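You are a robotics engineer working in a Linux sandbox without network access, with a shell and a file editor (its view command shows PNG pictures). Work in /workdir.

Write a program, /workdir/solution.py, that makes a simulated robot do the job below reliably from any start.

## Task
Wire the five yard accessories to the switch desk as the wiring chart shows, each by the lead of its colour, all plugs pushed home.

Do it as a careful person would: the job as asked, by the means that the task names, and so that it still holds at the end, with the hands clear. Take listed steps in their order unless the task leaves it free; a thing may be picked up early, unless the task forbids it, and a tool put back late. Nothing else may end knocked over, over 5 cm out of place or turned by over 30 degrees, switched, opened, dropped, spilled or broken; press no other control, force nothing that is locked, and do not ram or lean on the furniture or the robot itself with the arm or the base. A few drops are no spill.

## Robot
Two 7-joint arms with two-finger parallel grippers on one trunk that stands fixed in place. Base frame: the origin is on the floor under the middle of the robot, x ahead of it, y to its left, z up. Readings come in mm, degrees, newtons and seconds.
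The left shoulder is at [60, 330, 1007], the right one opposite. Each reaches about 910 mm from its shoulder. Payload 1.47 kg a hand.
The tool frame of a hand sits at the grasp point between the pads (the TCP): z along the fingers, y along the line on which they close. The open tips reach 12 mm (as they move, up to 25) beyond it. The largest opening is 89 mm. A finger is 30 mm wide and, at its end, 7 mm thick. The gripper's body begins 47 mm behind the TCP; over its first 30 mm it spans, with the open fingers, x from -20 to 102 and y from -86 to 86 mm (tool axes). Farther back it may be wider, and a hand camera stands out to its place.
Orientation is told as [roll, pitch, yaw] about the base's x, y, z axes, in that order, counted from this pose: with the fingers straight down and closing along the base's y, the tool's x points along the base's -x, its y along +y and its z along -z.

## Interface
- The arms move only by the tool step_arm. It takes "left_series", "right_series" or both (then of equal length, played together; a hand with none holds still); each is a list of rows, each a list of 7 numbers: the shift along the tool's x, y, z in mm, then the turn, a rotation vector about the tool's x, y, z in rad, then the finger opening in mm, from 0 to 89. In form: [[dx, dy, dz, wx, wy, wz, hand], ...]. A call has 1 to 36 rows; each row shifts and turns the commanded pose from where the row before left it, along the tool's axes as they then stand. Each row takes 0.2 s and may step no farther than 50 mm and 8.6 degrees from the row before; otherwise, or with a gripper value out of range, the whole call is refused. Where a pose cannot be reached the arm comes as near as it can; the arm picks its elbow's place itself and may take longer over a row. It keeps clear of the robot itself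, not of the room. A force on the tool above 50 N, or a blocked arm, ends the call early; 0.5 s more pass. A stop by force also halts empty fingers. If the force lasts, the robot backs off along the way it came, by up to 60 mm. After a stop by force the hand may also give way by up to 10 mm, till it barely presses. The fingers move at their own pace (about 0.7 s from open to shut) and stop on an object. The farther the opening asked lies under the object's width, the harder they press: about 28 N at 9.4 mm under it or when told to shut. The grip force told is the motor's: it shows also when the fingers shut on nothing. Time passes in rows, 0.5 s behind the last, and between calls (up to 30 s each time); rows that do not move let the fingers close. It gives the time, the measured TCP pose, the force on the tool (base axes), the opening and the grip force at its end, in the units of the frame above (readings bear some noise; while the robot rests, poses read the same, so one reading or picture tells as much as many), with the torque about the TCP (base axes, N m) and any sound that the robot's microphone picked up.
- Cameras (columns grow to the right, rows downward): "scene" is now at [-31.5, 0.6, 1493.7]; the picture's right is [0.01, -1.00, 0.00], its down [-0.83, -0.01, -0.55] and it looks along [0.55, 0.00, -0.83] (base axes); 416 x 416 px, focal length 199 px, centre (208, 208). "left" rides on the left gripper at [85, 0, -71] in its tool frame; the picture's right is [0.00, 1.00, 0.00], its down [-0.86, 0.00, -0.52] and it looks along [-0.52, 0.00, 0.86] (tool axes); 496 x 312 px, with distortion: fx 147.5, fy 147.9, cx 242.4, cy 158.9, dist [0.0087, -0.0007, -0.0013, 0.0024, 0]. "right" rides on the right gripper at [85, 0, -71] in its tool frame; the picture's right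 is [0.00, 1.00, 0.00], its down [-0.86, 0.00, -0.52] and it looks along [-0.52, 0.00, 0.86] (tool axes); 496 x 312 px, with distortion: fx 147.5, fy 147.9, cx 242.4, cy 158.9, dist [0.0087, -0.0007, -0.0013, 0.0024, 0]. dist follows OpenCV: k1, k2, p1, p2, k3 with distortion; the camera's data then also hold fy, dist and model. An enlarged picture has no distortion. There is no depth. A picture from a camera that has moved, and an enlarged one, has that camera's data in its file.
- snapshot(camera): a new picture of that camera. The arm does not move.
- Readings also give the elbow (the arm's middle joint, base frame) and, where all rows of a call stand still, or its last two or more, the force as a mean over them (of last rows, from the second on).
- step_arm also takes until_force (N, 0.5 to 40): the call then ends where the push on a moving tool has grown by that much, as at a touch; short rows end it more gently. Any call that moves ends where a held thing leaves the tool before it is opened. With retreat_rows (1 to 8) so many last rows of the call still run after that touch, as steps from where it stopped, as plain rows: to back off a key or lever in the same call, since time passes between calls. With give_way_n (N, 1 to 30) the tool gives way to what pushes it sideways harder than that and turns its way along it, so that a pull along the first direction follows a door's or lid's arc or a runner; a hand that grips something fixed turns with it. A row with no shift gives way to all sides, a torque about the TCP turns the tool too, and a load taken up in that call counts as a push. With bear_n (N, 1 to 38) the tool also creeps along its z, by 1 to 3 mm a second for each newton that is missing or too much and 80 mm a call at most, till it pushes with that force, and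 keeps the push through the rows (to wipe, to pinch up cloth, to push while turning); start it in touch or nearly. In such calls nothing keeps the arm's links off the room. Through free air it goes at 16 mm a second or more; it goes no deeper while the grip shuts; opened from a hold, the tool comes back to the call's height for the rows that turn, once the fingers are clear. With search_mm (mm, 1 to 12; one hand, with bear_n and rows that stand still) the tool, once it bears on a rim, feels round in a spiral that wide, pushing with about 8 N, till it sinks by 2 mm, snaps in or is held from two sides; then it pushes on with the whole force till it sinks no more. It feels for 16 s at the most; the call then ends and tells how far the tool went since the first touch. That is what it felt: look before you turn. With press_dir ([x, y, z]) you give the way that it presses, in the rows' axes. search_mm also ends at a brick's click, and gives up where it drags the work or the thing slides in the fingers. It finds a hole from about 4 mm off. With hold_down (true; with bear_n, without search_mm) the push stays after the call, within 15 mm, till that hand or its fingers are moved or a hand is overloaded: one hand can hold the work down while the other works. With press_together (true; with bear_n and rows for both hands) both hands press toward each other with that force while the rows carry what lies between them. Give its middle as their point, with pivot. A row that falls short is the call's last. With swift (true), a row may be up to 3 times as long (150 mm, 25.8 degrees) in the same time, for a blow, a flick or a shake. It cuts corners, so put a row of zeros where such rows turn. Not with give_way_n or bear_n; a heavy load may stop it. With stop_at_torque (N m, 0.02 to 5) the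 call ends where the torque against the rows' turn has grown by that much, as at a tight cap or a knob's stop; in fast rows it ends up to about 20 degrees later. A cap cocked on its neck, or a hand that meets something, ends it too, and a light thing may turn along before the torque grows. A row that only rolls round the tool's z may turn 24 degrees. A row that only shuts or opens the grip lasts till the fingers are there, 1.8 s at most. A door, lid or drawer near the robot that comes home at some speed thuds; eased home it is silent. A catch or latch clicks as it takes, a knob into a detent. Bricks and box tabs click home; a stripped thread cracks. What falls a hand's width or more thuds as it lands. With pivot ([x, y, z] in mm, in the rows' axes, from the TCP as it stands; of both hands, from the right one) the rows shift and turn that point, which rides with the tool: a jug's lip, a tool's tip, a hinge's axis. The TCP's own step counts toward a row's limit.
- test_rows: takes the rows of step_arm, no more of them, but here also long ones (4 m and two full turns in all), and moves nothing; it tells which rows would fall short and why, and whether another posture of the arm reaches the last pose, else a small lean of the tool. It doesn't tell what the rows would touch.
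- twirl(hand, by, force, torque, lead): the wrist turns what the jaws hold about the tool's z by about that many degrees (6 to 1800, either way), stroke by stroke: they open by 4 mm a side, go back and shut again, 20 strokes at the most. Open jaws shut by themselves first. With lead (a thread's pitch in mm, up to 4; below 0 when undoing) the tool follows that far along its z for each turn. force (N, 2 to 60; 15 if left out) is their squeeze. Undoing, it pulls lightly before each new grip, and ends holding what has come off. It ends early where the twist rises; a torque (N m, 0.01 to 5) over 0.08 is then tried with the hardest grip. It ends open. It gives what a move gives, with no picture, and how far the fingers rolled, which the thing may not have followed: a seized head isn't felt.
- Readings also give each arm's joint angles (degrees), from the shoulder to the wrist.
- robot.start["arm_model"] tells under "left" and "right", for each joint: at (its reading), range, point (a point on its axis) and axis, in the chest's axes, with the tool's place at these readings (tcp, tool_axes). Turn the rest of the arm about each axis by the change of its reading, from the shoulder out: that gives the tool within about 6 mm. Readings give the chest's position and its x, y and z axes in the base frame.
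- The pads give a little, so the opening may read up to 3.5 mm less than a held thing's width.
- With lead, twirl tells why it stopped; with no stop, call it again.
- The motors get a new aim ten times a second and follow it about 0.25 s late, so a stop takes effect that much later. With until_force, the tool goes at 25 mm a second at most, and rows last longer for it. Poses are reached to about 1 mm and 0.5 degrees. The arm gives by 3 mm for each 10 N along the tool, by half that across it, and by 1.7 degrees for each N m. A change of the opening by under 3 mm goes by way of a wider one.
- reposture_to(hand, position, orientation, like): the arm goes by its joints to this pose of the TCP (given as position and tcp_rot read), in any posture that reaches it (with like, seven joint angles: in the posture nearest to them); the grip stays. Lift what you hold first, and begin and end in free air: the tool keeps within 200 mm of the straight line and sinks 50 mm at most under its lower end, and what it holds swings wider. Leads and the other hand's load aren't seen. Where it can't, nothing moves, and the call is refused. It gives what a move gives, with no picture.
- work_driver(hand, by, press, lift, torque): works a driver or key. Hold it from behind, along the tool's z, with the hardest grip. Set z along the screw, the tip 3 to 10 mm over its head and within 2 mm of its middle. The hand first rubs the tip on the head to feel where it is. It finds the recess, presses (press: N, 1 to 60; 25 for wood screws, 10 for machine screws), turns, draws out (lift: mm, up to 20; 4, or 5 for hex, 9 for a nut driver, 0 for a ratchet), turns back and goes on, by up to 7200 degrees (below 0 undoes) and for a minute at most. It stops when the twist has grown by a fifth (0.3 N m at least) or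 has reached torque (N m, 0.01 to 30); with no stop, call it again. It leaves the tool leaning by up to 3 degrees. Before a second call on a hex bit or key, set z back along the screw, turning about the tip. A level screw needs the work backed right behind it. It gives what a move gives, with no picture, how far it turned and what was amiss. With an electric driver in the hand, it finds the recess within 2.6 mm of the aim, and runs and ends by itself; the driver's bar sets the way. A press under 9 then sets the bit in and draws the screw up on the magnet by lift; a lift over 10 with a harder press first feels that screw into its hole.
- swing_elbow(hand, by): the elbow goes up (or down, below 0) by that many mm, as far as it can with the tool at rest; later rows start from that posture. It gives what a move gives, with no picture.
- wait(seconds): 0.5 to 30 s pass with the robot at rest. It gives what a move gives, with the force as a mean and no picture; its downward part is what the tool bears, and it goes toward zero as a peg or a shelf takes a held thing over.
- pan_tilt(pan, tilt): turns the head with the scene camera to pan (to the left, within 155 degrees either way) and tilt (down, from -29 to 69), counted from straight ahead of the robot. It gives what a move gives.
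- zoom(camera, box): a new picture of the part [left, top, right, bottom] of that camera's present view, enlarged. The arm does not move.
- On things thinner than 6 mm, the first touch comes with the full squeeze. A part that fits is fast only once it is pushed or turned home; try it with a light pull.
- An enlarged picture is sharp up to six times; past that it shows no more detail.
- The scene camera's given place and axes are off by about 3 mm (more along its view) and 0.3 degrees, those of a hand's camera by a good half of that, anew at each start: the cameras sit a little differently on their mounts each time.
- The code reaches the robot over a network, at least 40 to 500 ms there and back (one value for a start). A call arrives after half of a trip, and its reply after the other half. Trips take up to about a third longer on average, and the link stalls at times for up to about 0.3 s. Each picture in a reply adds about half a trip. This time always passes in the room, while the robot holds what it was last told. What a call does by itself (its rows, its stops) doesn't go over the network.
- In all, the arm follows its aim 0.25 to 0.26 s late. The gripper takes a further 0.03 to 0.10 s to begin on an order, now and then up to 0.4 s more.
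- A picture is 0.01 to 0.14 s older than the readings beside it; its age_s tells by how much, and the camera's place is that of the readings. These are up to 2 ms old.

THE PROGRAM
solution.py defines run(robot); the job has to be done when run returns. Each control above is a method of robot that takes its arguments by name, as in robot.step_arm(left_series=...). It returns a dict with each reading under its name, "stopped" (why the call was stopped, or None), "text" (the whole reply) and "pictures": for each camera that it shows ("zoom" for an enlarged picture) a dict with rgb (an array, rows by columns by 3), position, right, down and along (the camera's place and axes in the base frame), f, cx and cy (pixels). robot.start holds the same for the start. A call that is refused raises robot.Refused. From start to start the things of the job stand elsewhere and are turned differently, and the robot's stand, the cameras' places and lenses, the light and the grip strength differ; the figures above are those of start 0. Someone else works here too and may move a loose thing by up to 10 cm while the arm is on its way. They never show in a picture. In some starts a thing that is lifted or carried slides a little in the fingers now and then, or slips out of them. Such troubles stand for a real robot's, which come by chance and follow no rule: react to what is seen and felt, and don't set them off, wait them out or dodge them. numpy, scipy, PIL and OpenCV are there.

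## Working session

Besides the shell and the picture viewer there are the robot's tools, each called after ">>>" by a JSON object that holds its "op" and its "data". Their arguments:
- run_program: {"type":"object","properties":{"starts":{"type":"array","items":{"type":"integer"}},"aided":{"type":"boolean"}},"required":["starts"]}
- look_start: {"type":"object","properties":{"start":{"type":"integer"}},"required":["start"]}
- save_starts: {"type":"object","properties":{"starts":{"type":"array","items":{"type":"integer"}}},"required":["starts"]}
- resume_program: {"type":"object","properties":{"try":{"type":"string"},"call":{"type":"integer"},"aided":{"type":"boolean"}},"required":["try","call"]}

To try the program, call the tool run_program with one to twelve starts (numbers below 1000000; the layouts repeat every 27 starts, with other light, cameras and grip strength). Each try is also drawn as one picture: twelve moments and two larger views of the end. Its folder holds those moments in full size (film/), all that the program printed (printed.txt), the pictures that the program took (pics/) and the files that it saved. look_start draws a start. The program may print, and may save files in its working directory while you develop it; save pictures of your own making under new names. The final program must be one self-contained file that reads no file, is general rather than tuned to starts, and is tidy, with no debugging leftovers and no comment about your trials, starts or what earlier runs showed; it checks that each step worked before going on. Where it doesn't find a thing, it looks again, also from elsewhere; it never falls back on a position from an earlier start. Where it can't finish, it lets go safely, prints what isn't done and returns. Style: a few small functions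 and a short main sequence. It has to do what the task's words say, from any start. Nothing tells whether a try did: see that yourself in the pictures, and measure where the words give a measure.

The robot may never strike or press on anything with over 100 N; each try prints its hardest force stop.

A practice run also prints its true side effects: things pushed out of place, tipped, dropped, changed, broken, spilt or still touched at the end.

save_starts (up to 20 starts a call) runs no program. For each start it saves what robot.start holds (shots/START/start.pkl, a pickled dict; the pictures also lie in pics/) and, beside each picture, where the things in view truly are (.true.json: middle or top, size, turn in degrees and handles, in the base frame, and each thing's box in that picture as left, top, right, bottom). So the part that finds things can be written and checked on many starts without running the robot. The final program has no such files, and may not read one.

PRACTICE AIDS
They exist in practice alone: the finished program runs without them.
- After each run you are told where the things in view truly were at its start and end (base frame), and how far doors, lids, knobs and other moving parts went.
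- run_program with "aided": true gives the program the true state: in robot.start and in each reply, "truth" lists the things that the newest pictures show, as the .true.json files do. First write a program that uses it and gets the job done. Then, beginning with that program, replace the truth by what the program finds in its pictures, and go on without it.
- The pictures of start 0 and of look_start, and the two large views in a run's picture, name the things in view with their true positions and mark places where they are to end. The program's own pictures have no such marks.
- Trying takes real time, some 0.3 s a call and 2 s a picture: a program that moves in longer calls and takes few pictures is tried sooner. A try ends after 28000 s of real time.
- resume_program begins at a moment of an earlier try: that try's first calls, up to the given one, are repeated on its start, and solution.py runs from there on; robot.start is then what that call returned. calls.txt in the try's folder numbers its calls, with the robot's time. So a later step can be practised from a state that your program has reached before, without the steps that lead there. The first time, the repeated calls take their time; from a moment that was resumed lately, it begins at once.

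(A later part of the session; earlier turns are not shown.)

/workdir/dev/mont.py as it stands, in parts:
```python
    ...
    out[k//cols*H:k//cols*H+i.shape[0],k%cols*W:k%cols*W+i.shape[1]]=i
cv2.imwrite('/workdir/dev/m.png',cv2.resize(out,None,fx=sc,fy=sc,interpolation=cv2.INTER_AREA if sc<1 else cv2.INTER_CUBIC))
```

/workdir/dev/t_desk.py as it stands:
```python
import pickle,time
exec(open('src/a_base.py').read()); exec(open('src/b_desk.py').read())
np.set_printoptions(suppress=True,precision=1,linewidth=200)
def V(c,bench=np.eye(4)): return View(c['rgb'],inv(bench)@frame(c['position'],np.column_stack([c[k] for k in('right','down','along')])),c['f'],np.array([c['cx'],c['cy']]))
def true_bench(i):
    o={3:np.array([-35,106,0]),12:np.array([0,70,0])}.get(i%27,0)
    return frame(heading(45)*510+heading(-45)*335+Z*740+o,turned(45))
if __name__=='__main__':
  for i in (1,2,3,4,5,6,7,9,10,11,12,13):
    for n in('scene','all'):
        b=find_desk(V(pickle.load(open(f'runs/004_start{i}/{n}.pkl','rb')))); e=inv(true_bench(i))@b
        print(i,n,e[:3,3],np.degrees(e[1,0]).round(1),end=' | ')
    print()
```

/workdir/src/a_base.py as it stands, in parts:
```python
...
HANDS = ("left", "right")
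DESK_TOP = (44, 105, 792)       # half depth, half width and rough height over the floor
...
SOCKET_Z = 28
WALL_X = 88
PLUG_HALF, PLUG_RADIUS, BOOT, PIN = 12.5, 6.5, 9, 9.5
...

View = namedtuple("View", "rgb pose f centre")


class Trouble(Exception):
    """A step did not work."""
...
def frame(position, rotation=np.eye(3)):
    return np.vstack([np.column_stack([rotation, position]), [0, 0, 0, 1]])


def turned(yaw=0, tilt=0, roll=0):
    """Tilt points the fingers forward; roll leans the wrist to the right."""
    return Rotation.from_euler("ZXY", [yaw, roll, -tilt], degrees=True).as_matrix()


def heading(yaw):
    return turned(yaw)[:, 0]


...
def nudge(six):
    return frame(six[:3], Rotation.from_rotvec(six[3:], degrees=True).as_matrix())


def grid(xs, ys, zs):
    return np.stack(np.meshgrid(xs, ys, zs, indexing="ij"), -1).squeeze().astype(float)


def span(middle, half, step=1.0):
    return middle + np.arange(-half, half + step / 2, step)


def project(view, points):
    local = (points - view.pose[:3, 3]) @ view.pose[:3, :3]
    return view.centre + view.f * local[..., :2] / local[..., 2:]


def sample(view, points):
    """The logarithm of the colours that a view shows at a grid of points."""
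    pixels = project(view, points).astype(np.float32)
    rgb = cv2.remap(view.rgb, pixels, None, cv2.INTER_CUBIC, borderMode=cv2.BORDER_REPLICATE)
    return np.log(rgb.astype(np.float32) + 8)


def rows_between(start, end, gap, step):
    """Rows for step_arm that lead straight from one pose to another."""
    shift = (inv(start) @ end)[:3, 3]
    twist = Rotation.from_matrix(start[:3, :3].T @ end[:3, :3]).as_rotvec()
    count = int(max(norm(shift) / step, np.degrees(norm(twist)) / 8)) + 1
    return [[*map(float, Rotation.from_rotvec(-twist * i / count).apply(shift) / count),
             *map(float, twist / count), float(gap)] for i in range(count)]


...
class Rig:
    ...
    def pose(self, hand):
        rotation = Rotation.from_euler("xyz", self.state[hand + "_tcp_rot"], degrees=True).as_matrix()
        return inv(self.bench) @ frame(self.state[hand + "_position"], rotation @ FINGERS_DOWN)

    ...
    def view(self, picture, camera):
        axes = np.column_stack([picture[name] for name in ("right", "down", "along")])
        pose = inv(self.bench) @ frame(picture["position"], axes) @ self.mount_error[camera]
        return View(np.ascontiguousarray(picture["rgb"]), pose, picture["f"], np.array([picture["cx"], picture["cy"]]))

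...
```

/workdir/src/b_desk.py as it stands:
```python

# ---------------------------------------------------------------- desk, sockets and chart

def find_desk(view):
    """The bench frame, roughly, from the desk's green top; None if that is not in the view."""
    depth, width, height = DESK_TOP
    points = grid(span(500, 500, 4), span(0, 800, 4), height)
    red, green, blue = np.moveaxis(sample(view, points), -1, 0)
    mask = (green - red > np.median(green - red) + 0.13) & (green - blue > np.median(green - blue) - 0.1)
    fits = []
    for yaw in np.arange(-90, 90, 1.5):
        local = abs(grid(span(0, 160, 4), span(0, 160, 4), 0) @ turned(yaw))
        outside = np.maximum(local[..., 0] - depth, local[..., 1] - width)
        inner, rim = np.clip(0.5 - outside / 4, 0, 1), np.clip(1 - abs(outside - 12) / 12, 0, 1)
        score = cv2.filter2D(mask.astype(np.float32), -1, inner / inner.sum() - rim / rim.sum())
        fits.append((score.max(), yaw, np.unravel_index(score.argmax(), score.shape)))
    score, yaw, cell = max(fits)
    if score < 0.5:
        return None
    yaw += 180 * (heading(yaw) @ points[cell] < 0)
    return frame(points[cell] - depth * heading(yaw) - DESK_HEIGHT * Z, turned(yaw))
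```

```bash
cd /workdir; cat > dev/pm.py <<'E'
import sys,cv2,numpy as np,pickle
# usage: pm.py cols scale files(pkl or png)...
cols=int(sys.argv[1]); sc=float(sys.argv[2]); fs=sys.argv[3:]
ims=[pickle.load(open(f,'rb'))['rgb'][:,:,::-1] if f.endswith('pkl') else cv2.imread(f) for f in fs]; H=max(i.shape[0] for i in ims); W=max(i.shape[1] for i in ims)
out=np.zeros((H*((len(ims)+cols-1)//cols),W*cols,3),np.uint8)
for k,(i,f) in enumerate(zip(ims,fs)):
    i=i.copy(); cv2.putText(i,f.split('start')[-1].split('tmp/')[-1][:-4],(3,14),0,.5,(0,255,255),1)
    out[k//cols*H:k//cols*H+i.shape[0],k%cols*W:k%cols*W+i.shape[1]]=i
cv2.imwrite('/workdir/dev/m.png',cv2.resize(out,None,fx=sc,fy=sc,interpolation=cv2.INTER_AREA if sc<1 else cv2.INTER_CUBIC))
E
d=$(ls -d runs/*_start34|tail -1); cat $d/log.txt; python3 dev/pm.py 3 1 $d/{wide,chart,all,left0,left1,left2,left3,right0,right1,right2,right3}.pkl
```

```text
left [200.0, 350.8, 1079.5] [46.0, -75.5, -17.6, 141.6, -18.7, 112.0, -126.0]
right [330.6, -448.1, 1049.8] [35.1, -51.2, -37.9, 133.4, -28.7, 91.1, -151.6]
left [-66.6 179.2 111.3] [-68.3 179.8 110.5] [-0.  29.6  0.2] [31.6, -7.7, -1.6, 150.3, -48.9, 39.4, -67.4] None
left [-60.7  87.4 111.3] [-58.8  87.4 112.4] [-24.8  30.3   0.3] [30.1, 2.8, -3.0, 140.4, -56.6, 25.6, -84.6] None
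left [-32.1 -15.8 129.3] [-33.  -16.7 129.9] [25.1  9.8 -0.1] [29.6, 26.8, -1.6, 97.6, -10.8, 57.2, -77.2] None
left [-52.  -60.8 121.7] [-51.7 -61.  122.2] [-0.  19.8 -0.3] [34.2, 30.4, -0.4, 95.5, -24.5, 51.9, -87.7] None
right [ -63.4 -198.5  109.9] [ -64.2 -202.   110.2] [-15.3  30.1   0. ] [159.4, -46.3, -131.1, 99.5, -61.5, 26.7, -147.5] None
right [ -46.7 -124.   109.9] [ -47.3 -123.8  110.3] [-44.8  29.9  -0.1] [172.5, -46.4, -128.3, 95.8, -76.7, 48.5, -99.2] None
right [-34.8 -34.3 127.6] [-35.7 -33.8 127.5] [-9.9  9.9  0.1] [175.2, -59.2, -112.8, 80.4, -60.2, 67.5, -147.0] None
right [-46.6 -78.8 120.1] [-45.1 -78.1 120.9] [-25.1  20.3   0.3] [167.1, -53.6, -115.6, 93.1, -69.2, 54.3, -125.9] None
```

View /workdir/dev/m.png

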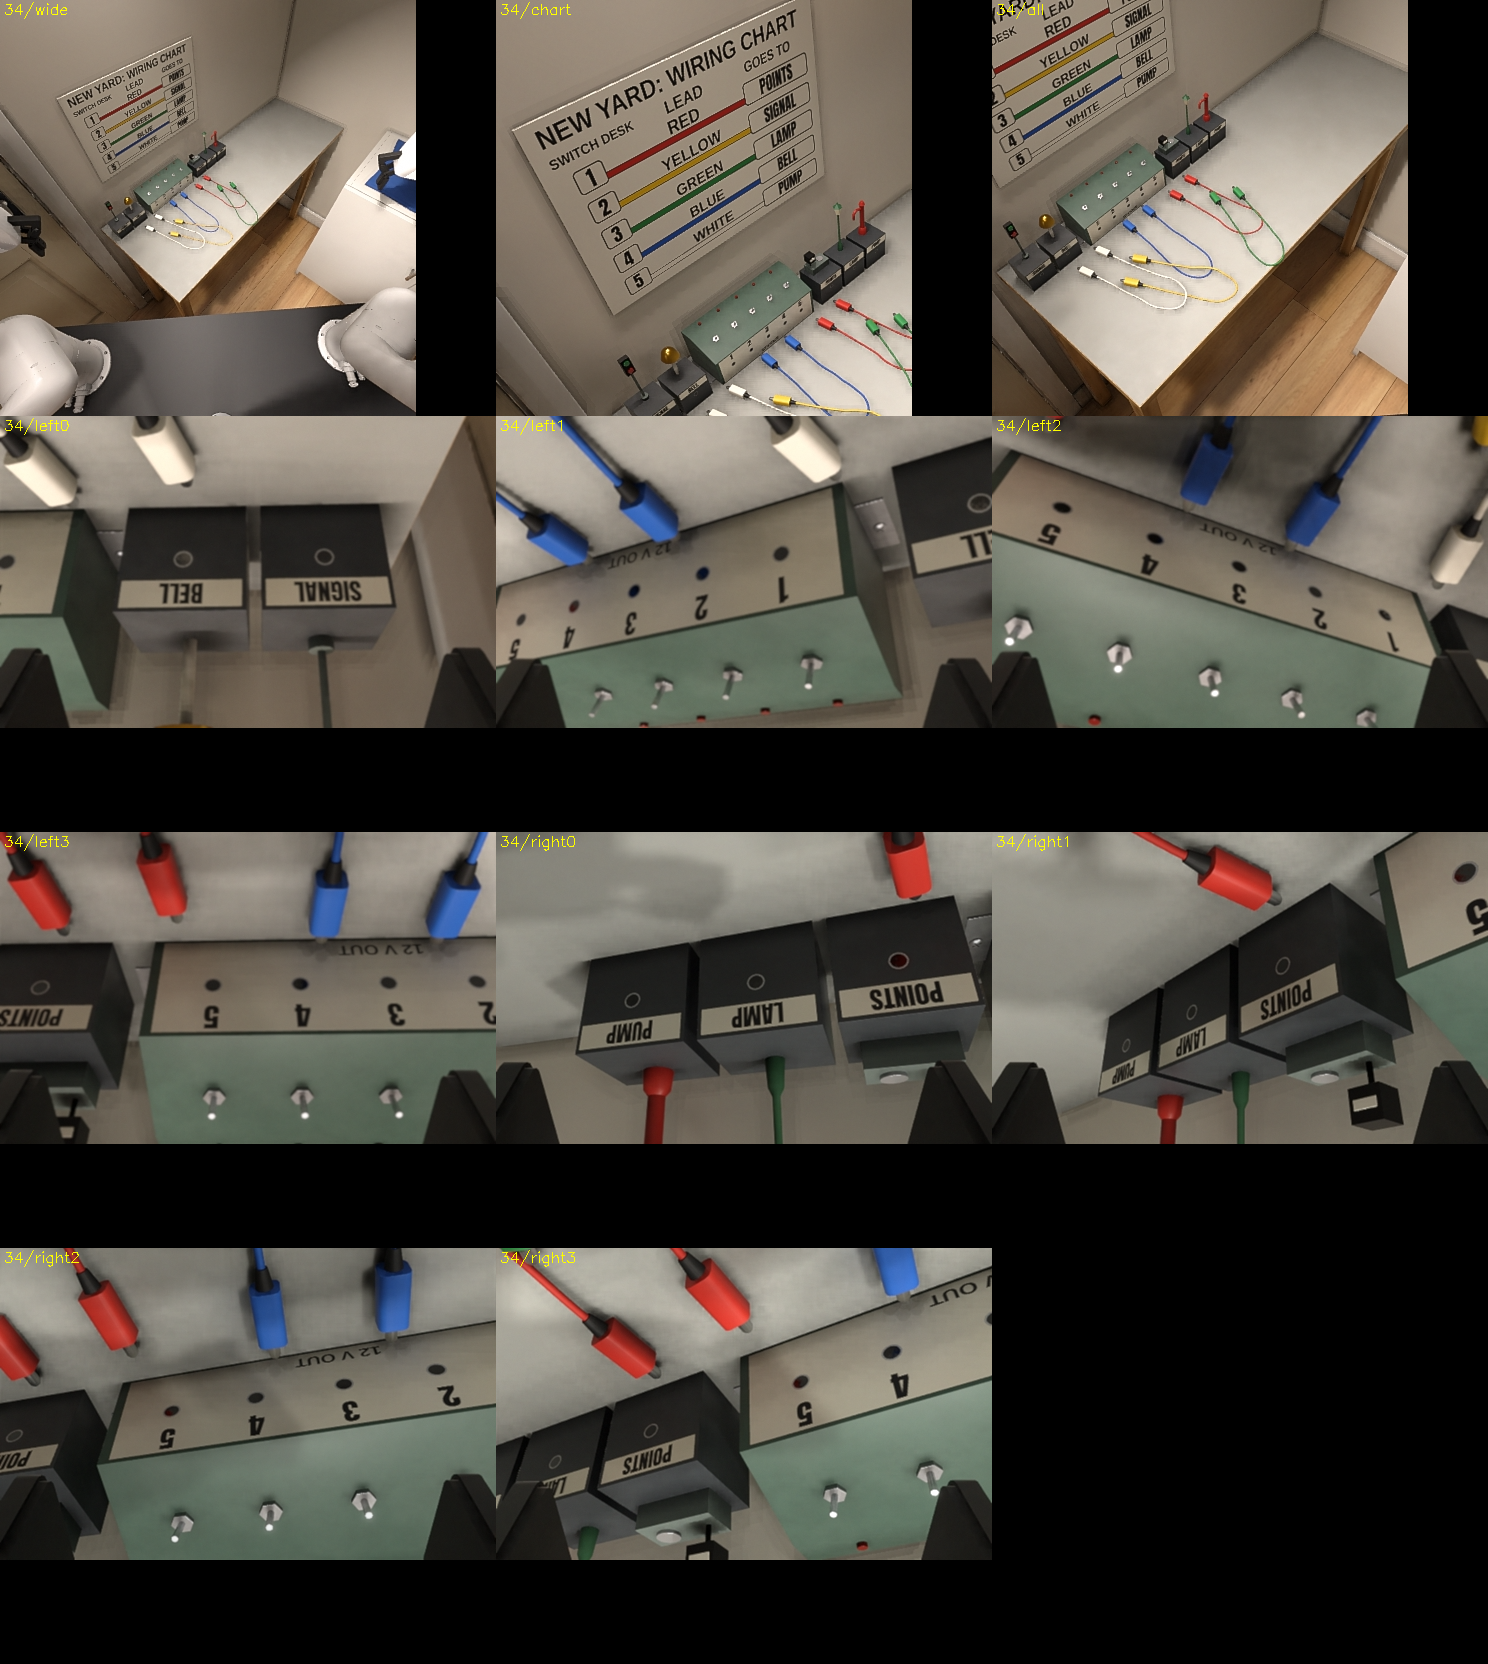

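```bash
cd /workdir; cat >> src/b_desk.py <<'E'

def find_rings(view, around):
    """Picture places of the sockets: thin bright rings on the face, near the point around."""
    points = grid(0, span(around[1], 130, 0.25), span(SOCKET_Z, 22, 0.25))
    grey = cv2.GaussianBlur(sample(view, points).mean(-1), (0, 0), 1)
    ridge = np.array([sum(weight * ndimage.shift(grey, 4 * radius * heading(angle)[:2], order=1, mode="nearest")
                          for radius, weight in ((2.2, -0.5), (3.4, 1), (4.7, -0.5)))
                      for angle in range(0, 360, 20)])
    score = cv2.GaussianBlur(ridge.mean(0) - ridge.std(0), (0, 0), 1)
    pixels = project(view, points[(score == ndimage.maximum_filter(score, 61)) & (score > RING_SCORE)])
    if DEBUG: print(np.sort(score[(score == ndimage.maximum_filter(score, 61))])[::-1][:8]*100)
    return [pixel for pixel in pixels if 12 < min(*pixel, *(view.rgb.shape[1::-1] - pixel))]

E
cat > dev/t_ring.py <<'E'
import glob,sys
__name__='x'; exec(open('dev/t_desk.py').read()); DEBUG=1; RING_SCORE=.08
SURVEY = {"left": [(180, 0, 30), (60, -25, 30), (0, 25, 10),(-60,0,20)], "right": [(-215, -15, 30), (-170, -45, 30), (-40, -10, 10),(-100,-25,20)]}
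d=sys.argv[1]
for h in HANDS:
    for k in range(4):
        p=pickle.load(open(f'{d}/{h}{k}.pkl','rb')); v=View(p['rgb'],p['pose'],p['f'],p['centre'])
        t=time.time(); px=find_rings(v,[0,SURVEY[h][k][0]]); im=v.rgb[:,:,::-1].copy(); print(time.time()-t)
        for q in px: cv2.circle(im,tuple(int(round(a*16)) for a in q),16*14,(0,255,0),1,cv2.LINE_AA,4)
        cv2.imwrite(f'/tmp/r{h}{k}.png',im)
E
python3 dev/t_ring.py runs/014_start34; python3 dev/pm.py 3 1 /tmp/rleft?.png /tmp/rright?.png
```

```text
[39.5 32.2  9.8  4.8  2.2  0.4  0.4  0.4]
0.4623682498931885
[32.7 27.5 18.  10.6  3.3  2.8  2.1  1.7]
0.35942578315734863
[32.2 29.8 22.4  9.9  8.9  1.3  1.2  1. ]
0.27275729179382324
[33.1 15.3 10.   6.9  5.   2.7  2.2  1.7]
0.35521769523620605
[78.3 61.9 59.9 11.6  0.4  0.2  0.2  0.1]
0.3015768527984619
[47.  37.8 20.6  6.7  5.   3.1  3.   1.3]
0.366884708404541
[33.2 11.3  7.4  6.3  0.5  0.4  0.3  0.3]
0.36581969261169434
[43.1 28.5 10.   6.5  5.7  5.3  3.9  0.6]
0.39106154441833496
```

View /workdir/dev/m.png

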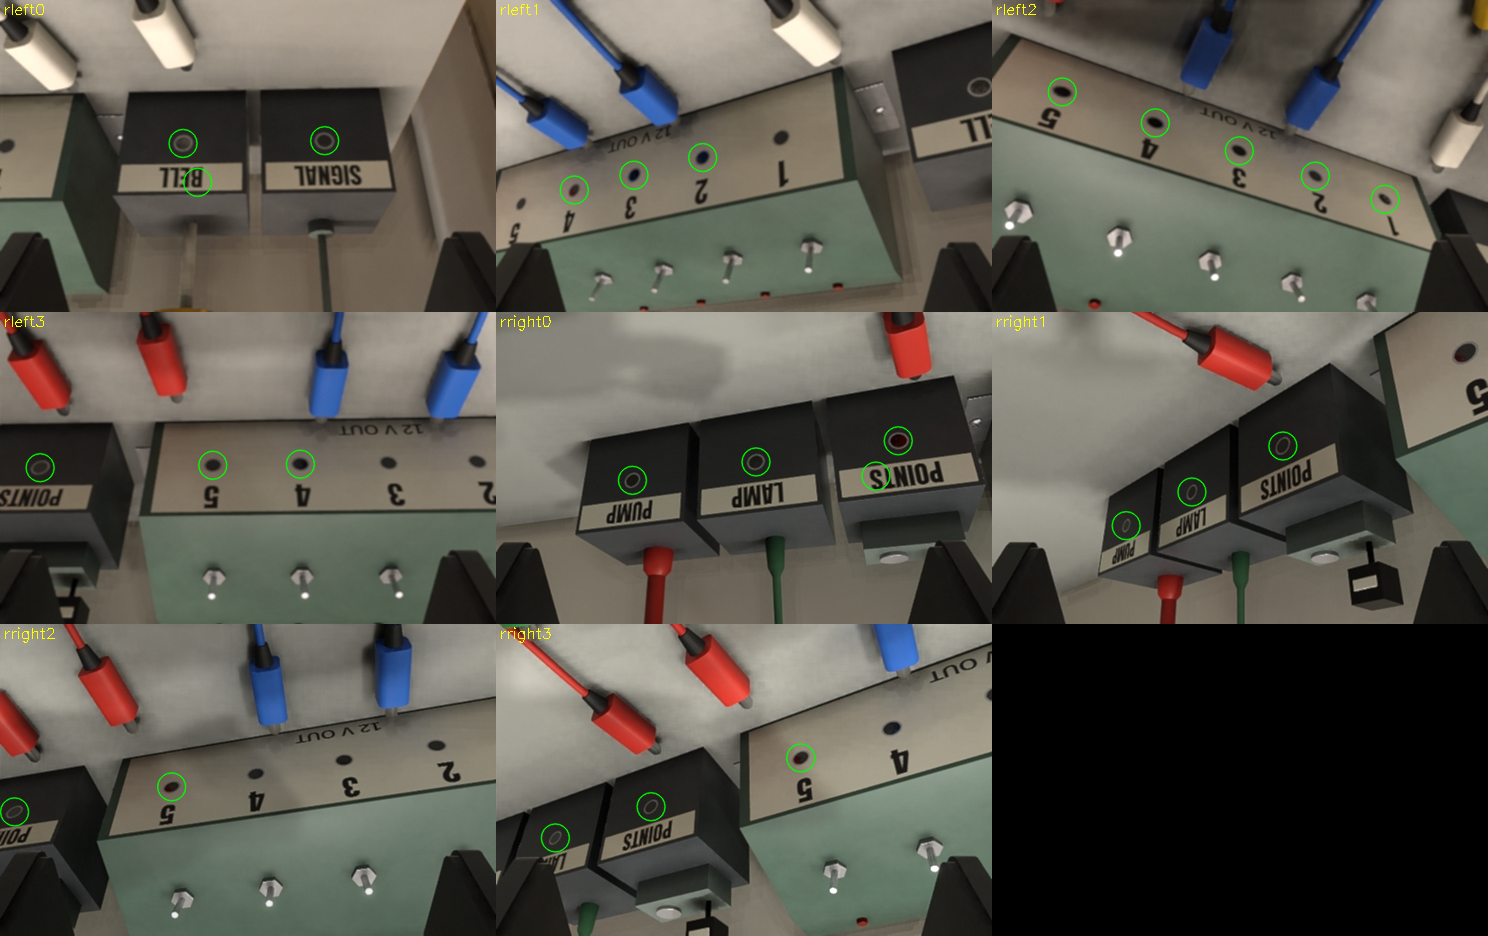

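```bash
cd /workdir; python3 - <<'E'
s=open('src/b_desk.py').read()
s=s[:s.index('def find_rings')]+'''def find_rings(view, around):
    """Picture places of the sockets near y = around: the spots on the face with round symmetry."""
    points = grid(0, span(around, 130, 0.25), span(SOCKET_Z, 22, 0.25))
    grey = np.exp(sample(view, points).mean(-1))
    radius = norm(grid(span(0, 6, 0.25), span(0, 6, 0.25), 0), axis=-1)
    bands = [np.clip(1 - abs(radius - middle) / 0.4, 0, 1) for middle in np.arange(2, 5.7, 0.4)]
    disc = sum(bands)
    mean, square = (cv2.filter2D(image, -1, disc / disc.sum()) for image in (grey, grey ** 2))
    round_part = sum((cv2.filter2D(grey, -1, band / band.sum()) - mean) ** 2 * band.sum() for band in bands)
    score = round_part / disc.sum() / (square - mean ** 2 + (0.04 * mean) ** 2)
    pixels = project(view, points[(score == ndimage.maximum_filter(score, 61)) & (score > RING_SCORE)])
    if DEBUG: print(np.sort(score[(score == ndimage.maximum_filter(score, 61))])[::-1][:8]*100)
    return [pixel for pixel in pixels if min(*pixel, *(view.rgb.shape[1::-1] - pixel)) > 15]

'''
open('src/b_desk.py','w').write(s)
E
sed -i 's/RING_SCORE=.08/RING_SCORE=.5/; s/\[0,SURVEY\[h\]\[k\]\[0\]\]/SURVEY[h][k][0]/; s/; print(time.time()-t)//' dev/t_ring.py
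python3 dev/t_ring.py runs/014_start34
```

```text
[86.2 85.5 55.9 42.1 41.2 37.6 31.2 30.9]
[95.4 94.4 94.3 91.9 60.5 58.  53.4 50.9]
[94.8 94.5 94.3 94.2 93.1 54.6 43.3 38.4]
[94.6 94.6 94.5 94.2 86.9 47.3 45.1 44.6]
[84.7 83.6 79.9 36.7 36.7 32.8 31.2 31.1]
[93.6 81.9 80.6 79.6 65.3 46.6 41.4 35.6]
[94.9 94.9 94.3 94.  85.9 44.  41.3 39. ]
[94.3 91.8 85.1 82.9 50.7 43.  39.6 37.7]
```

```bash
cd /workdir; python3 - <<'E'
s=open('src/b_desk.py').read()
s=s.replace("RING_SCORE","0.7").replace("    if DEBUG: print(np.sort(score[(score == ndimage.maximum_filter(score, 61))])[::-1][:8]*100)\n","")
s+='''
def fit_sockets(sightings):
    """Fit the bench frame and the errors of the hand cameras' mounts to sightings (hand, view, pixel).

    Gives the frame's correction, the mount errors, the sockets' y and the worst misfit.
    """
    def parts(p):
        return nudge([p[0], 0, p[1], 0, 0, p[2]]), {"left": nudge(p[3:9]), "right": nudge(p[9:15])}

    def on_face(p):
        bench, errors = parts(p)
        for hand, view, pixel in sightings:
            camera = inv(bench) @ view.pose @ errors[hand]
            ray = camera[:3, :3] @ [*(pixel - view.centre) / view.f, 1]
            yield (camera[:3, 3] - ray * camera[0, 3] / ray[0])[1:]

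    def misfit(p, which, trust):
        y, z = np.transpose(list(on_face(p)))
        return np.r_[y - ndimage.mean(y, which, which), z - SOCKET_Z, trust * p[3:] / np.tile([2, 2, 2, 0.2, 0.2, 0.2], 2)]

    p = least_squares(misfit, np.zeros(15), args=(np.arange(len(sightings)), 10), loss="soft_l1").x
    y = np.array(list(on_face(p)))[:, 0]
    ordered = np.sort(y)
    which = np.searchsorted(ordered[:-1][np.diff(ordered) > 12], y)
    fit = least_squares(misfit, p, args=(which, 0.2), loss="soft_l1", f_scale=0.3)
    y = np.array(list(on_face(fit.x)))[:, 0]
    if DEBUG: print(fit.x.round(2), np.bincount(which), fit.fun.std().round(2))
    return *parts(fit.x), ndimage.median(y, which, np.unique(which)), abs(fit.fun).max()

'''
open('src/b_desk.py','w').write(s)
E
cat > dev/t_fit.py <<'E'
import glob,sys
__name__='x'; exec(open('dev/t_desk.py').read()); DEBUG=1
SURVEY = {"left": [(180, 0, 30), (60, -25, 30), (0, 25, 10),(-60,0,20)], "right": [(-215, -15, 30), (-170, -45, 30), (-40, -10, 10),(-100,-25,20)]}
np.set_printoptions(precision=2)
def LV(f):
    p=pickle.load(open(f,'rb')); return View(p['rgb'],p['pose'],p['f'],p['centre']),p
for d in sys.argv[1:]:
    sg=[]
    for h in HANDS:
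        for k in range(4):
            v,p=LV(f'{d}/{h}{k}.pkl'); sg+=[(h,v,q) for q in find_rings(v,SURVEY[h][k][0])]
    b,e,ys,w=fit_sockets(sg); b=p['bench']@b@frame([0,ys[5],0]); E=inv(true_bench(int(d.split('start')[1])))@b
    print(d,ys-ys[5],w.round(2),E[:3,3],np.degrees(E[1,0]).round(2))
    v,p=LV(f'{d}/chart.pkl'); v=v._replace(pose=inv(b)@p['bench']@v.pose)
    im=np.exp(sample(v,grid(WALL_X,span(0,300,.5)[::-1],span(250,200,.5)[::-1])))-8
    cv2.imwrite('/tmp/chart.png',im.transpose(1,0,2)[:,:,::-1])
E
python3 dev/t_fit.py runs/014_start34
```

```text
[ 2.21  0.32  1.51  1.11  1.31 -0.7   0.2   0.17  0.06  0.71  1.08 -1.01 -0.02  0.23  0.14] [2 3 4 5 5 4 4 2 1 1] 0.13
runs/014_start34 [-272.4  -212.31 -152.41  -76.34  -38.16    0.     37.95   75.87  151.66  211.85] 0.41 [-0.23  1.38  0.32] 0.01[ WARN:0@2.497] global loadsave.cpp:1063 imwrite_ Unsupported depth image for selected encoder is fallbacked to CV_8U.
```

View /tmp/chart.png

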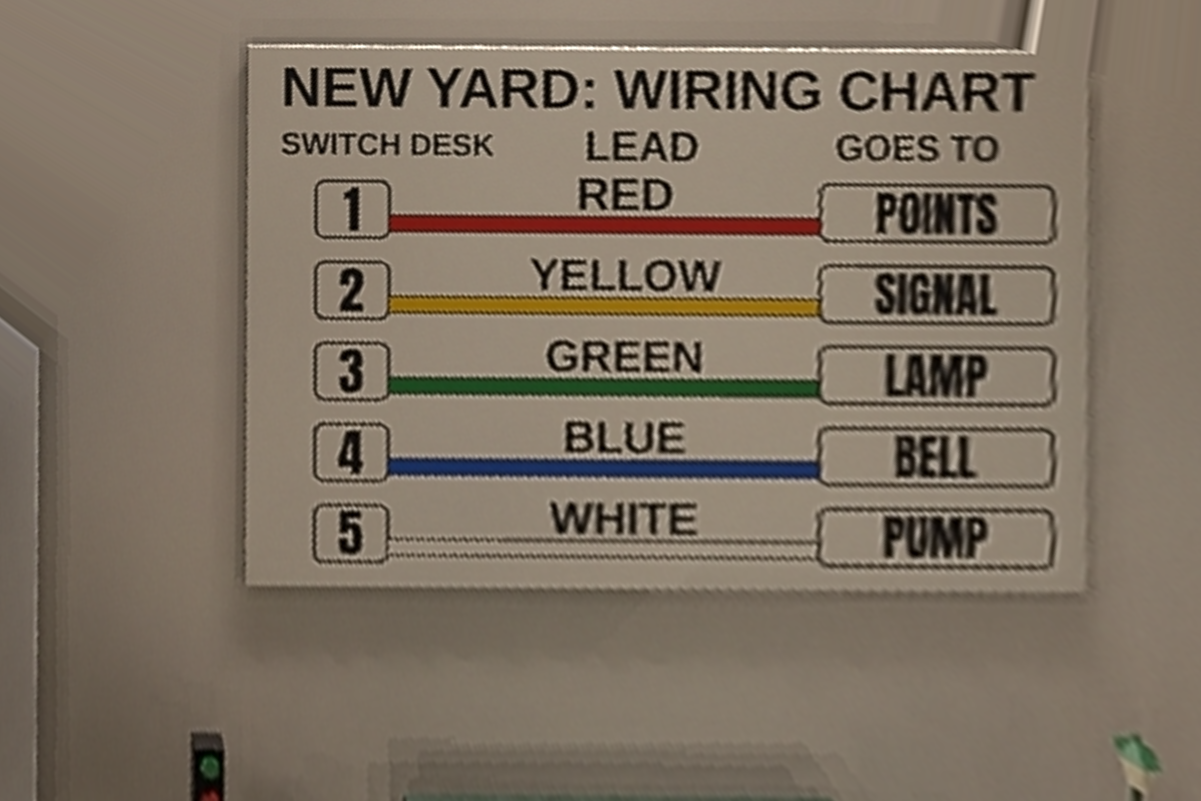

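```bash
cd /workdir; cat >> dev/t_fit.py <<'E'
    ims=[]
    for h,k in (('left',0),('left',3),('right',0)):
        v,p=LV(f'{d}/{h}{k}.pkl'); v=v._replace(pose=inv(b)@p['bench']@v.pose@e[h])
        im=np.exp(sample(v,grid(0,span(SURVEY[h][k][0],120,.2)[::-1],span(28,28,.2)[::-1])))-8; ims.append(im.transpose(1,0,2)[:,:,::-1])
    cv2.imwrite('/tmp/lab.png',np.vstack(ims).astype(np.uint8))
E
python3 dev/t_fit.py runs/014_start34 2>/dev/null >/dev/null
```

```text
(no output)
```

View /tmp/lab.png

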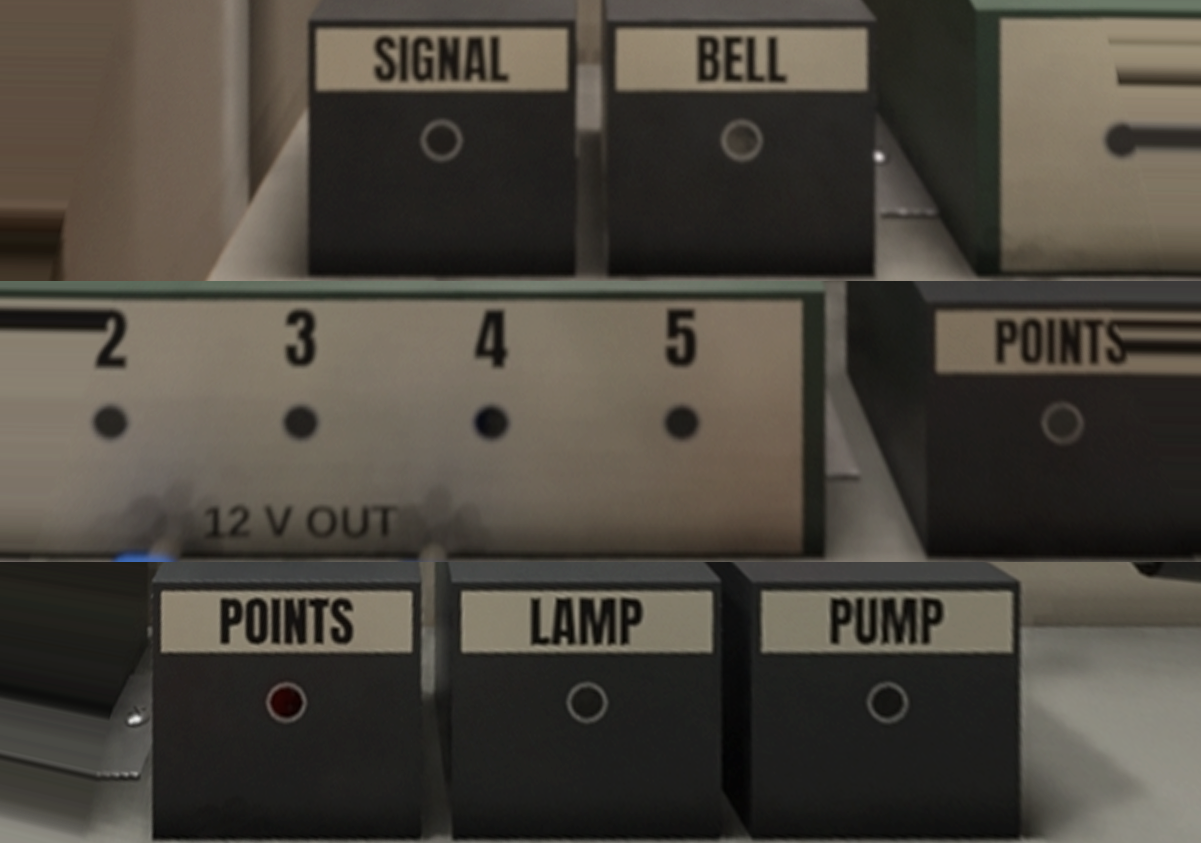

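```bash
cd /workdir; python3 - <<'E'
s=open('src/a_base.py').read()
s=s.replace('''View = namedtuple("View", "rgb pose f centre")
''','''HUES = {"red": 30, "yellow": 82, "green": 172, "blue": 240}
COLOURS = (*HUES, "white")

View = namedtuple("View", "rgb pose f centre")
Plug = namedtuple("Plug", "colour place yaw score")
''')
s=s.replace('''def rows_between''','''def colour_maps(image):
    """How much of each lead colour every pixel shows, against the image's prevailing tone."""
    red, green, blue = np.moveaxis(image - np.median(image, (0, 1)), -1, 0)
    chroma = (red - green) / 2 ** 0.5 + 1j * (red + green - 2 * blue) / 6 ** 0.5
    turns = {colour: chroma * np.exp(-1j * np.radians(hue)) for colour, hue in HUES.items()}
    return {colour: np.clip((c.real - 1.2 * abs(c.imag) - 0.08) / 0.3, 0, 1).astype(np.float32)
            for colour, c in turns.items()}


def rows_between''')
open('src/a_base.py','w').write(s)
s=open('src/b_desk.py').read()
s+='''
def label_of(views, y):
    """The number or name printed over a socket, from the view that shows it largest."""
    half_width, half_height = (8, 6.2) if abs(y) < DESK_TOP[1] else (18, 5.3)
    points = grid(0, span(y, half_width, 0.25), span(SOCKET_Z + 16.4, half_height, 0.25))

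    def area(view):
        corners = project(view, points[[0, 0, -1, -1], [0, -1, -1, 0]]).astype(np.float32)
        return cv2.contourArea(corners) * (corners.min() > 0 and (corners < view.rgb.shape[1::-1]).all())

    return cv2.GaussianBlur(sample(max(views, key=area), points).mean(-1), (0, 0), 1.3)


def find_bars(view):
    """The left and right end of each coloured line of the chart that the view shows."""
    points = grid(WALL_X, span(0, 500), span(350, 250))
    bars = {}
    for colour, image in colour_maps(sample(view, points)).items():
        solid = ndimage.binary_opening(image > 0.4, np.ones((60, 2)))
        labels, count = ndimage.label(solid)
        for cells in (points[labels == i + 1] for i in range(count)):
            length, thickness = np.ptp(cells[:, 1:], axis=0)
            if 180 < length < 250 and thickness < 25:
                bars[colour] = [cells.mean(0) + side * length / 2 * Y for side in (1, -1)]
    return bars


def read_chart(view, labels):
    """The two sockets of each colour, left one first; the lead without a coloured line gets those left over."""
    def likeness(middle, half_width, label):
        crops = (grid(WALL_X, span(middle[1], half_width, step), span(middle[2], 18, step))
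                 for step in np.arange(0.45, 0.6, 0.02))
        return max(cv2.matchTemplate(sample(view, crop).mean(-1), label, cv2.TM_CCOEFF_NORMED).max() for crop in crops)

    bars = find_bars(view)
    if len(bars) < len(HUES):
        raise Trouble("the chart's lines were not all seen")
    wiring = {colour: [] for colour in COLOURS}
    for end, (offset, half_width) in enumerate(((19 * Y + 7 * Z, 24), (-58 * Y + 7 * Z, 50))):
        sockets = [y for y in labels if (abs(y) > DESK_TOP[1]) == end]
        table = np.array([[likeness(bars[colour][end] + offset, half_width, labels[y]) for y in sockets] for colour in HUES])
        rows, chosen = linear_sum_assignment(-table)
        if DEBUG: print(np.sort(table)[:, -2:].round(2).tolist())
        if table[rows, chosen].min() < 0.6:
            raise Trouble("the chart's words match no label")
        for colour, index in zip(COLOURS, [*chosen, *np.setdiff1d(range(len(sockets)), chosen)]):
            wiring[colour].append(sockets[index])
    return {colour: sorted(ys, reverse=True) for colour, ys in wiring.items()}

'''
open('src/b_desk.py','w').write(s)
s=open('dev/t_fit.py').read()
s=s[:s.index("    v,p=LV(f'{d}/chart.pkl')")]+'''    views=[]
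    for h in HANDS:
        for k in range(4):
            v,p=LV(f'{d}/{h}{k}.pkl'); views.append(v._replace(pose=inv(b)@p['bench']@v.pose@e[h]))
    labels={round(y):label_of(views,y) for y in ys-ys[5]}
    v,p=LV(f'{d}/chart.pkl'); print(read_chart(v._replace(pose=inv(b)@p['bench']@v.pose),labels))
for i in (1,2,3,4,5,6,7,9,10,11,12,13):
    print(i,read_chart(V(pickle.load(open(f'runs/004_start{i}/chart.pkl','rb')),true_bench(i)),labels)==dict(red=[76,-152],yellow=[212,38],green=[0,-212],blue=[152,-38],white=[-76,-272]))
'''
open('dev/t_fit.py','w').write(s)
E
python3 dev/t_fit.py runs/014_start34 2>&1 | tail -45
```

```text
[ 2.21  0.32  1.51  1.11  1.31 -0.7   0.2   0.17  0.06  0.71  1.08 -1.01 -0.02  0.23  0.14] [2 3 4 5 5 4 4 2 1 1] 0.13
runs/014_start34 [-272.4  -212.31 -152.41  -76.34  -38.16    0.     37.95   75.87  151.66  211.85] 0.41 [-0.23  1.38  0.32] 0.01
[[0.7599999904632568, 0.9700000286102295], [0.7599999904632568, 0.9700000286102295], [0.800000011920929, 0.9599999785423279], [0.75, 0.9700000286102295]]
[[0.6600000262260437, 0.9300000071525574], [0.6600000262260437, 0.9399999976158142], [0.7900000214576721, 0.9599999785423279], [0.5899999737739563, 0.9599999785423279]]
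{'red': [76, -152], 'yellow': [212, 38], 'green': [0, -212], 'blue': [152, -38], 'white': [-76, -272]}
[[0.7400000095367432, 0.9200000166893005], [0.7300000190734863, 0.9399999976158142], [0.7900000214576721, 0.9300000071525574], [0.7200000286102295, 0.949999988079071]]
[[0.6399999856948853, 0.9200000166893005], [0.6100000143051147, 0.8799999952316284], [0.7699999809265137, 0.9300000071525574], [0.5699999928474426, 0.9100000262260437]]
1 True
[[0.75, 0.9399999976158142], [0.7400000095367432, 0.9599999785423279], [0.800000011920929, 0.949999988079071], [0.7400000095367432, 0.9599999785423279]]
[[0.6499999761581421, 0.9300000071525574], [0.6200000047683716, 0.8799999952316284], [0.7799999713897705, 0.9300000071525574], [0.5699999928474426, 0.9200000166893005]]
2 True
[[0.7599999904632568, 0.9700000286102295], [0.7599999904632568, 0.9700000286102295], [0.8100000023841858, 0.9700000286102295], [0.7699999809265137, 0.9700000286102295]]
[[0.6499999761581421, 0.9399999976158142], [0.6499999761581421, 0.9100000262260437], [0.800000011920929, 0.9399999976158142], [0.5799999833106995, 0.9399999976158142]]
3 True
[[0.7599999904632568, 0.9700000286102295], [0.7599999904632568, 0.9599999785423279], [0.7900000214576721, 0.9599999785423279], [0.7900000214576721, 0.9599999785423279]]
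[[0.6600000262260437, 0.9200000166893005], [0.6299999952316284, 0.9100000262260437], [0.7900000214576721, 0.9300000071525574], [0.5699999928474426, 0.9399999976158142]]
4 True
[[0.75, 0.9700000286102295], [0.75, 0.9700000286102295], [0.800000011920929, 0.9599999785423279], [0.75, 0.9599999785423279]]
[[0.6499999761581421, 0.9399999976158142], [0.6299999952316284, 0.9200000166893005], [0.800000011920929, 0.9399999976158142], [0.5799999833106995, 0.9399999976158142]]
5 True
[[0.7599999904632568, 0.9700000286102295], [0.7599999904632568, 0.9700000286102295], [0.800000011920929, 0.9700000286102295], [0.7799999713897705, 0.9599999785423279]]
[[0.6499999761581421, 0.9300000071525574], [0.6399999856948853, 0.9200000166893005], [0.800000011920929, 0.9300000071525574], [0.5799999833106995, 0.9399999976158142]]
6 True
[[0.75, 0.9800000190734863], [0.7599999904632568, 0.9599999785423279], [0.800000011920929, 0.9700000286102295], [0.7900000214576721, 0.9599999785423279]]
[[0.6499999761581421, 0.9200000166893005], [0.6299999952316284, 0.9100000262260437], [0.7799999713897705, 0.9399999976158142], [0.5799999833106995, 0.9399999976158142]]
7 True
[[0.7400000095367432, 0.9300000071525574], [0.7400000095367432, 0.949999988079071], [0.7900000214576721, 0.9399999976158142], [0.7300000190734863, 0.949999988079071]]
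[[0.6399999856948853, 0.9300000071525574], [0.6200000047683716, 0.8700000047683716], [0.7900000214576721, 0.9300000071525574], [0.5799999833106995, 0.9100000262260437]]
9 True
[[0.7400000095367432, 0.9200000166893005], [0.7400000095367432, 0.949999988079071], [0.7900000214576721, 0.9399999976158142], [0.7300000190734863, 0.949999988079071]]
[[0.6399999856948853, 0.9200000166893005], [0.6100000143051147, 0.8799999952316284], [0.7799999713897705, 0.9200000166893005], [0.5799999833106995, 0.9200000166893005]]
10 True
[[0.7400000095367432, 0.9800000190734863], [0.7599999904632568, 0.9599999785423279], [0.8100000023841858, 0.9599999785423279], [0.800000011920929, 0.9599999785423279]]
[[0.6499999761581421, 0.9300000071525574], [0.6299999952316284, 0.9300000071525574], [0.7699999809265137, 0.9200000166893005], [0.5899999737739563, 0.9399999976158142]]
11 True
[[0.75, 0.9800000190734863], [0.7599999904632568, 0.9700000286102295], [0.8100000023841858, 0.9800000190734863], [0.7599999904632568, 0.9599999785423279]]
[[0.6600000262260437, 0.9200000166893005], [0.6399999856948853, 0.9100000262260437], [0.8100000023841858, 0.9399999976158142], [0.5799999833106995, 0.9399999976158142]]
12 True
[[0.75, 0.9800000190734863], [0.7699999809265137, 0.9700000286102295], [0.800000011920929, 0.9700000286102295], [0.7900000214576721, 0.949999988079071]]
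[[0.6600000262260437, 0.9100000262260437], [0.6299999952316284, 0.9100000262260437], [0.7599999904632568, 0.9100000262260437], [0.5699999928474426, 0.9399999976158142]]
13 True
```

```bash
cd /workdir; sed -i '/if DEBUG/d' src/b_desk.py; cat > src/c_leads.py <<'E'

# ---------------------------------------------------------------- plugs and cables

def lead_maps(image):
    """The colour maps of a top view in mm, with white and black told against the table near by."""
    maps = colour_maps(image)
    plain = np.clip(1 - 1.5 * sum(maps.values()), 0, 1)
    level = image - np.median(image, (0, 1))
    table = cv2.resize(ndimage.median_filter(level.mean(-1)[::3, ::3], 11), image.shape[1::-1])
    maps["white"] = plain * np.clip((level.mean(-1) - table) / 0.15, -0.3, 1)
    maps["black"] = plain * np.clip((table - level.max(-1) - 0.2) / 0.6, 0, 1)
    return maps


def part_kernel(yaw, slope, back, front, radius):
    """Answers to a round part that lies along yaw and is seen from a slant: its outline less its sides."""
    cells = grid(span(0, 44), span(0, 44), 0)
    local = [(cells - height * slope) @ turned(yaw) for height in (-0.8 * radius, 0, 0.8 * radius)]
    along = np.min([abs(p[..., 0] - (back + front) / 2) - (front - back) / 2 for p in local], 0)
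    across = np.min([abs(p[..., 1]) - radius * share for p, share in zip(local, (0.9, 1, 0.9))], 0)
    outside = np.maximum(along, across)
    inner = np.clip(0.5 - outside, 0, 1)
    rim = np.clip(1 - abs(outside - 3) / 3, 0, 1) * (along < (6 if radius == PLUG_RADIUS else 0))
    return inner / inner.sum() - rim / rim.sum()


def find_plugs(view, points, colours, yaws):
    """The plugs of these colours on a level grid of points, best first."""
    maps = lead_maps(sample(view, points))
    sight = points.mean((0, 1)) - view.pose[:3, 3]
    slope = sight * [1, 1, 0] / -sight[2]
    best = {colour: np.zeros((2, *points.shape[:2])) for colour in colours}
    for yaw in yaws:
        body = part_kernel(yaw, slope, -PLUG_HALF, PLUG_HALF, PLUG_RADIUS)
        cable = part_kernel(yaw, slope, -40, -PLUG_HALF - BOOT - 2, 2)
        boot = cv2.filter2D(maps["black"], -1, part_kernel(yaw, slope, -PLUG_HALF - BOOT, -PLUG_HALF - 1, 2.8))
        for colour, (top, top_yaw) in best.items():
            score = cv2.filter2D(maps[colour], -1, body + 0.4 * cable) + 0.6 * boot
            top_yaw[score > top], top[:] = yaw, np.maximum(top, score)
    plugs = [Plug(colour, points[cell], top_yaw[cell], top[cell]) for colour, (top, top_yaw) in best.items()
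             for cell in zip(*np.nonzero((top == ndimage.maximum_filter(top, 21)) & (top > 0.3)))]
    return sorted(plugs, key=lambda plug: -plug.score)

E
cat > dev/t_plug.py <<'E'
import glob,sys,json
__name__='x'; exec(open('dev/t_desk.py').read()); exec(open('src/c_leads.py').read())
def truth_plugs(T,bench):
    T=T['things'] if isinstance(T,dict) else T; yb=np.degrees(np.arctan2(bench[1,0],bench[0,0]))
    return [Plug(t['name'].split()[0],(inv(bench)@[*t['centre'],1])[:3],t['yaw']-90-yb,t.get('tilt',90)) for t in T if t['name'].endswith('plug')]
def report(tag,found,true):
    o=[]; used=set()
    for t in true:
        c=[(norm((p.place-t.place)[:2]),i) for i,p in enumerate(found) if p.colour==t.colour]
        if not c or min(c)[0]>18: o.append(t.colour[0]+':MISS'); continue
        d,i=min(c); p=found[i]; used.add(i); dy=(p.yaw-t.yaw+180)%360-180
        o.append(f'{t.colour[0]}{p.score:.2f}'+(f'!{dy:.0f}' if abs(dy)>12 else ''))
    print(tag,' '.join(o),'| false',[f'{p.colour[0]}{p.score:.2f}@{p.place[0]:.0f},{p.place[1]:.0f}' for i,p in enumerate(found) if i not in used][:4])
if sys.argv[1:]==['s']:
  for i in (1,2,3,4,5,6,7,9,10,11,12,13):
    b=true_bench(i); v=V(pickle.load(open(f'runs/004_start{i}/all.pkl','rb')),b)
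    t=time.time(); f=[]
    for y in (90,-250):
        f+=find_plugs(v,grid(span(-150,160),span(y,170),PLUG_RADIUS),COLOURS,range(-180,180,10))
    f=sorted([p for p in f if p.place[0]<-4],key=lambda p:-p.score)
    report(i,f,truth_plugs(json.load(open(f'shots/{i}/pics/000_scene.true.json')),b))
  print(time.time()-t)
E
python3 dev/t_plug.py s
```

```text
1 r1.23 r1.20 y1.19 y1.13 g1.04 g1.02 b1.40 b1.26 w1.48 w1.64 | false ['w0.73@-51,-79', 'w0.67@-57,60', 'w0.65@-72,110', 'b0.63@-123,-39']
2 r1.16 r1.18 y1.10 y1.09 g1.17 g1.21 b1.39 b1.05 w1.55 w1.64 | false ['w0.85@-174,86', 'w0.72@-163,137', 'y0.65@-302,147', 'y0.64@-310,176']
3 r1.07 r1.03 y1.19 y1.22 g0.96 g0.97 b1.18 b0.94 w1.81 w1.72 | false ['b0.96@-46,-81', 'w0.84@-102,219', 'w0.79@-18,-135', 'y0.75@-310,241']
4 r1.09 r1.19 y1.13 y1.10 g0.95 g0.99 b1.22 b1.14 w1.64 w1.65 | false ['w0.84@-120,146', 'w0.81@-124,197', 'w0.66@-294,-255', 'w0.64@-294,-242']
5 r1.39 r1.09 y1.16 y1.04 g1.06 g1.07 b1.22 b1.12 w1.64 w1.60 | false ['b0.95@-31,-80', 'r0.79@-310,-50', 'w0.76@-158,169', 'w0.74@-153,217']
6 r1.12 r1.15 y1.17 y1.12 g0.92 g0.95 b1.17 b1.15 w1.71 w1.71 | false ['y0.81@-310,255', 'w0.81@-187,152', 'w0.79@-170,207', 'w0.73@-12,250']
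7 r1.14 r1.17 y1.17 y1.21 g0.91 g0.99 b1.19 b1.11 w1.79 w1.80 | false ['w0.88@-57,88', 'w0.87@-69,139', 'w0.69@-286,-106', 'w0.65@-287,-147']
9 r1.18 r1.15 y0.99 y0.99 g0.95 g0.98 b1.35 b1.38 w1.64 w1.57 | false ['w0.72@-310,-295', 'w0.71@-309,-326', 'y0.70@-304,-230', 'w0.66@-115,205']
10 r1.27 r1.30 y1.10 y1.12 g1.04 g1.08 b0.73 b1.10 w1.63 w1.56 | false ['b0.77@-25,-78', 'w0.73@-154,172', 'w0.68@-131,219', 'w0.62@-7,-301']
11 r1.09 r1.14 y1.16 y1.23 g1.00 g1.01 b1.18 b1.19 w1.69 w1.76 | false ['w0.88@-75,179', 'w0.79@-63,129', 'y0.78@-310,-172', 'w0.77@-15,-132']
12 r1.18 r1.13 y0.94 y1.06 g0.93 g0.96 b1.17 b1.17 w1.53 w1.48 | false ['w0.80@-83,155', 'w0.75@-113,206', 'w0.60@-5,151', 'w0.58@-13,-132']
13 r1.10 r1.19 y1.24 y1.29 g0.88 g0.93 b1.12 b1.18 w1.80 w1.71 | false ['w0.84@-114,209', 'w0.81@-292,-211', 'w0.79@-116,156', 'w0.74@-291,-152']
2.547532796859741
```

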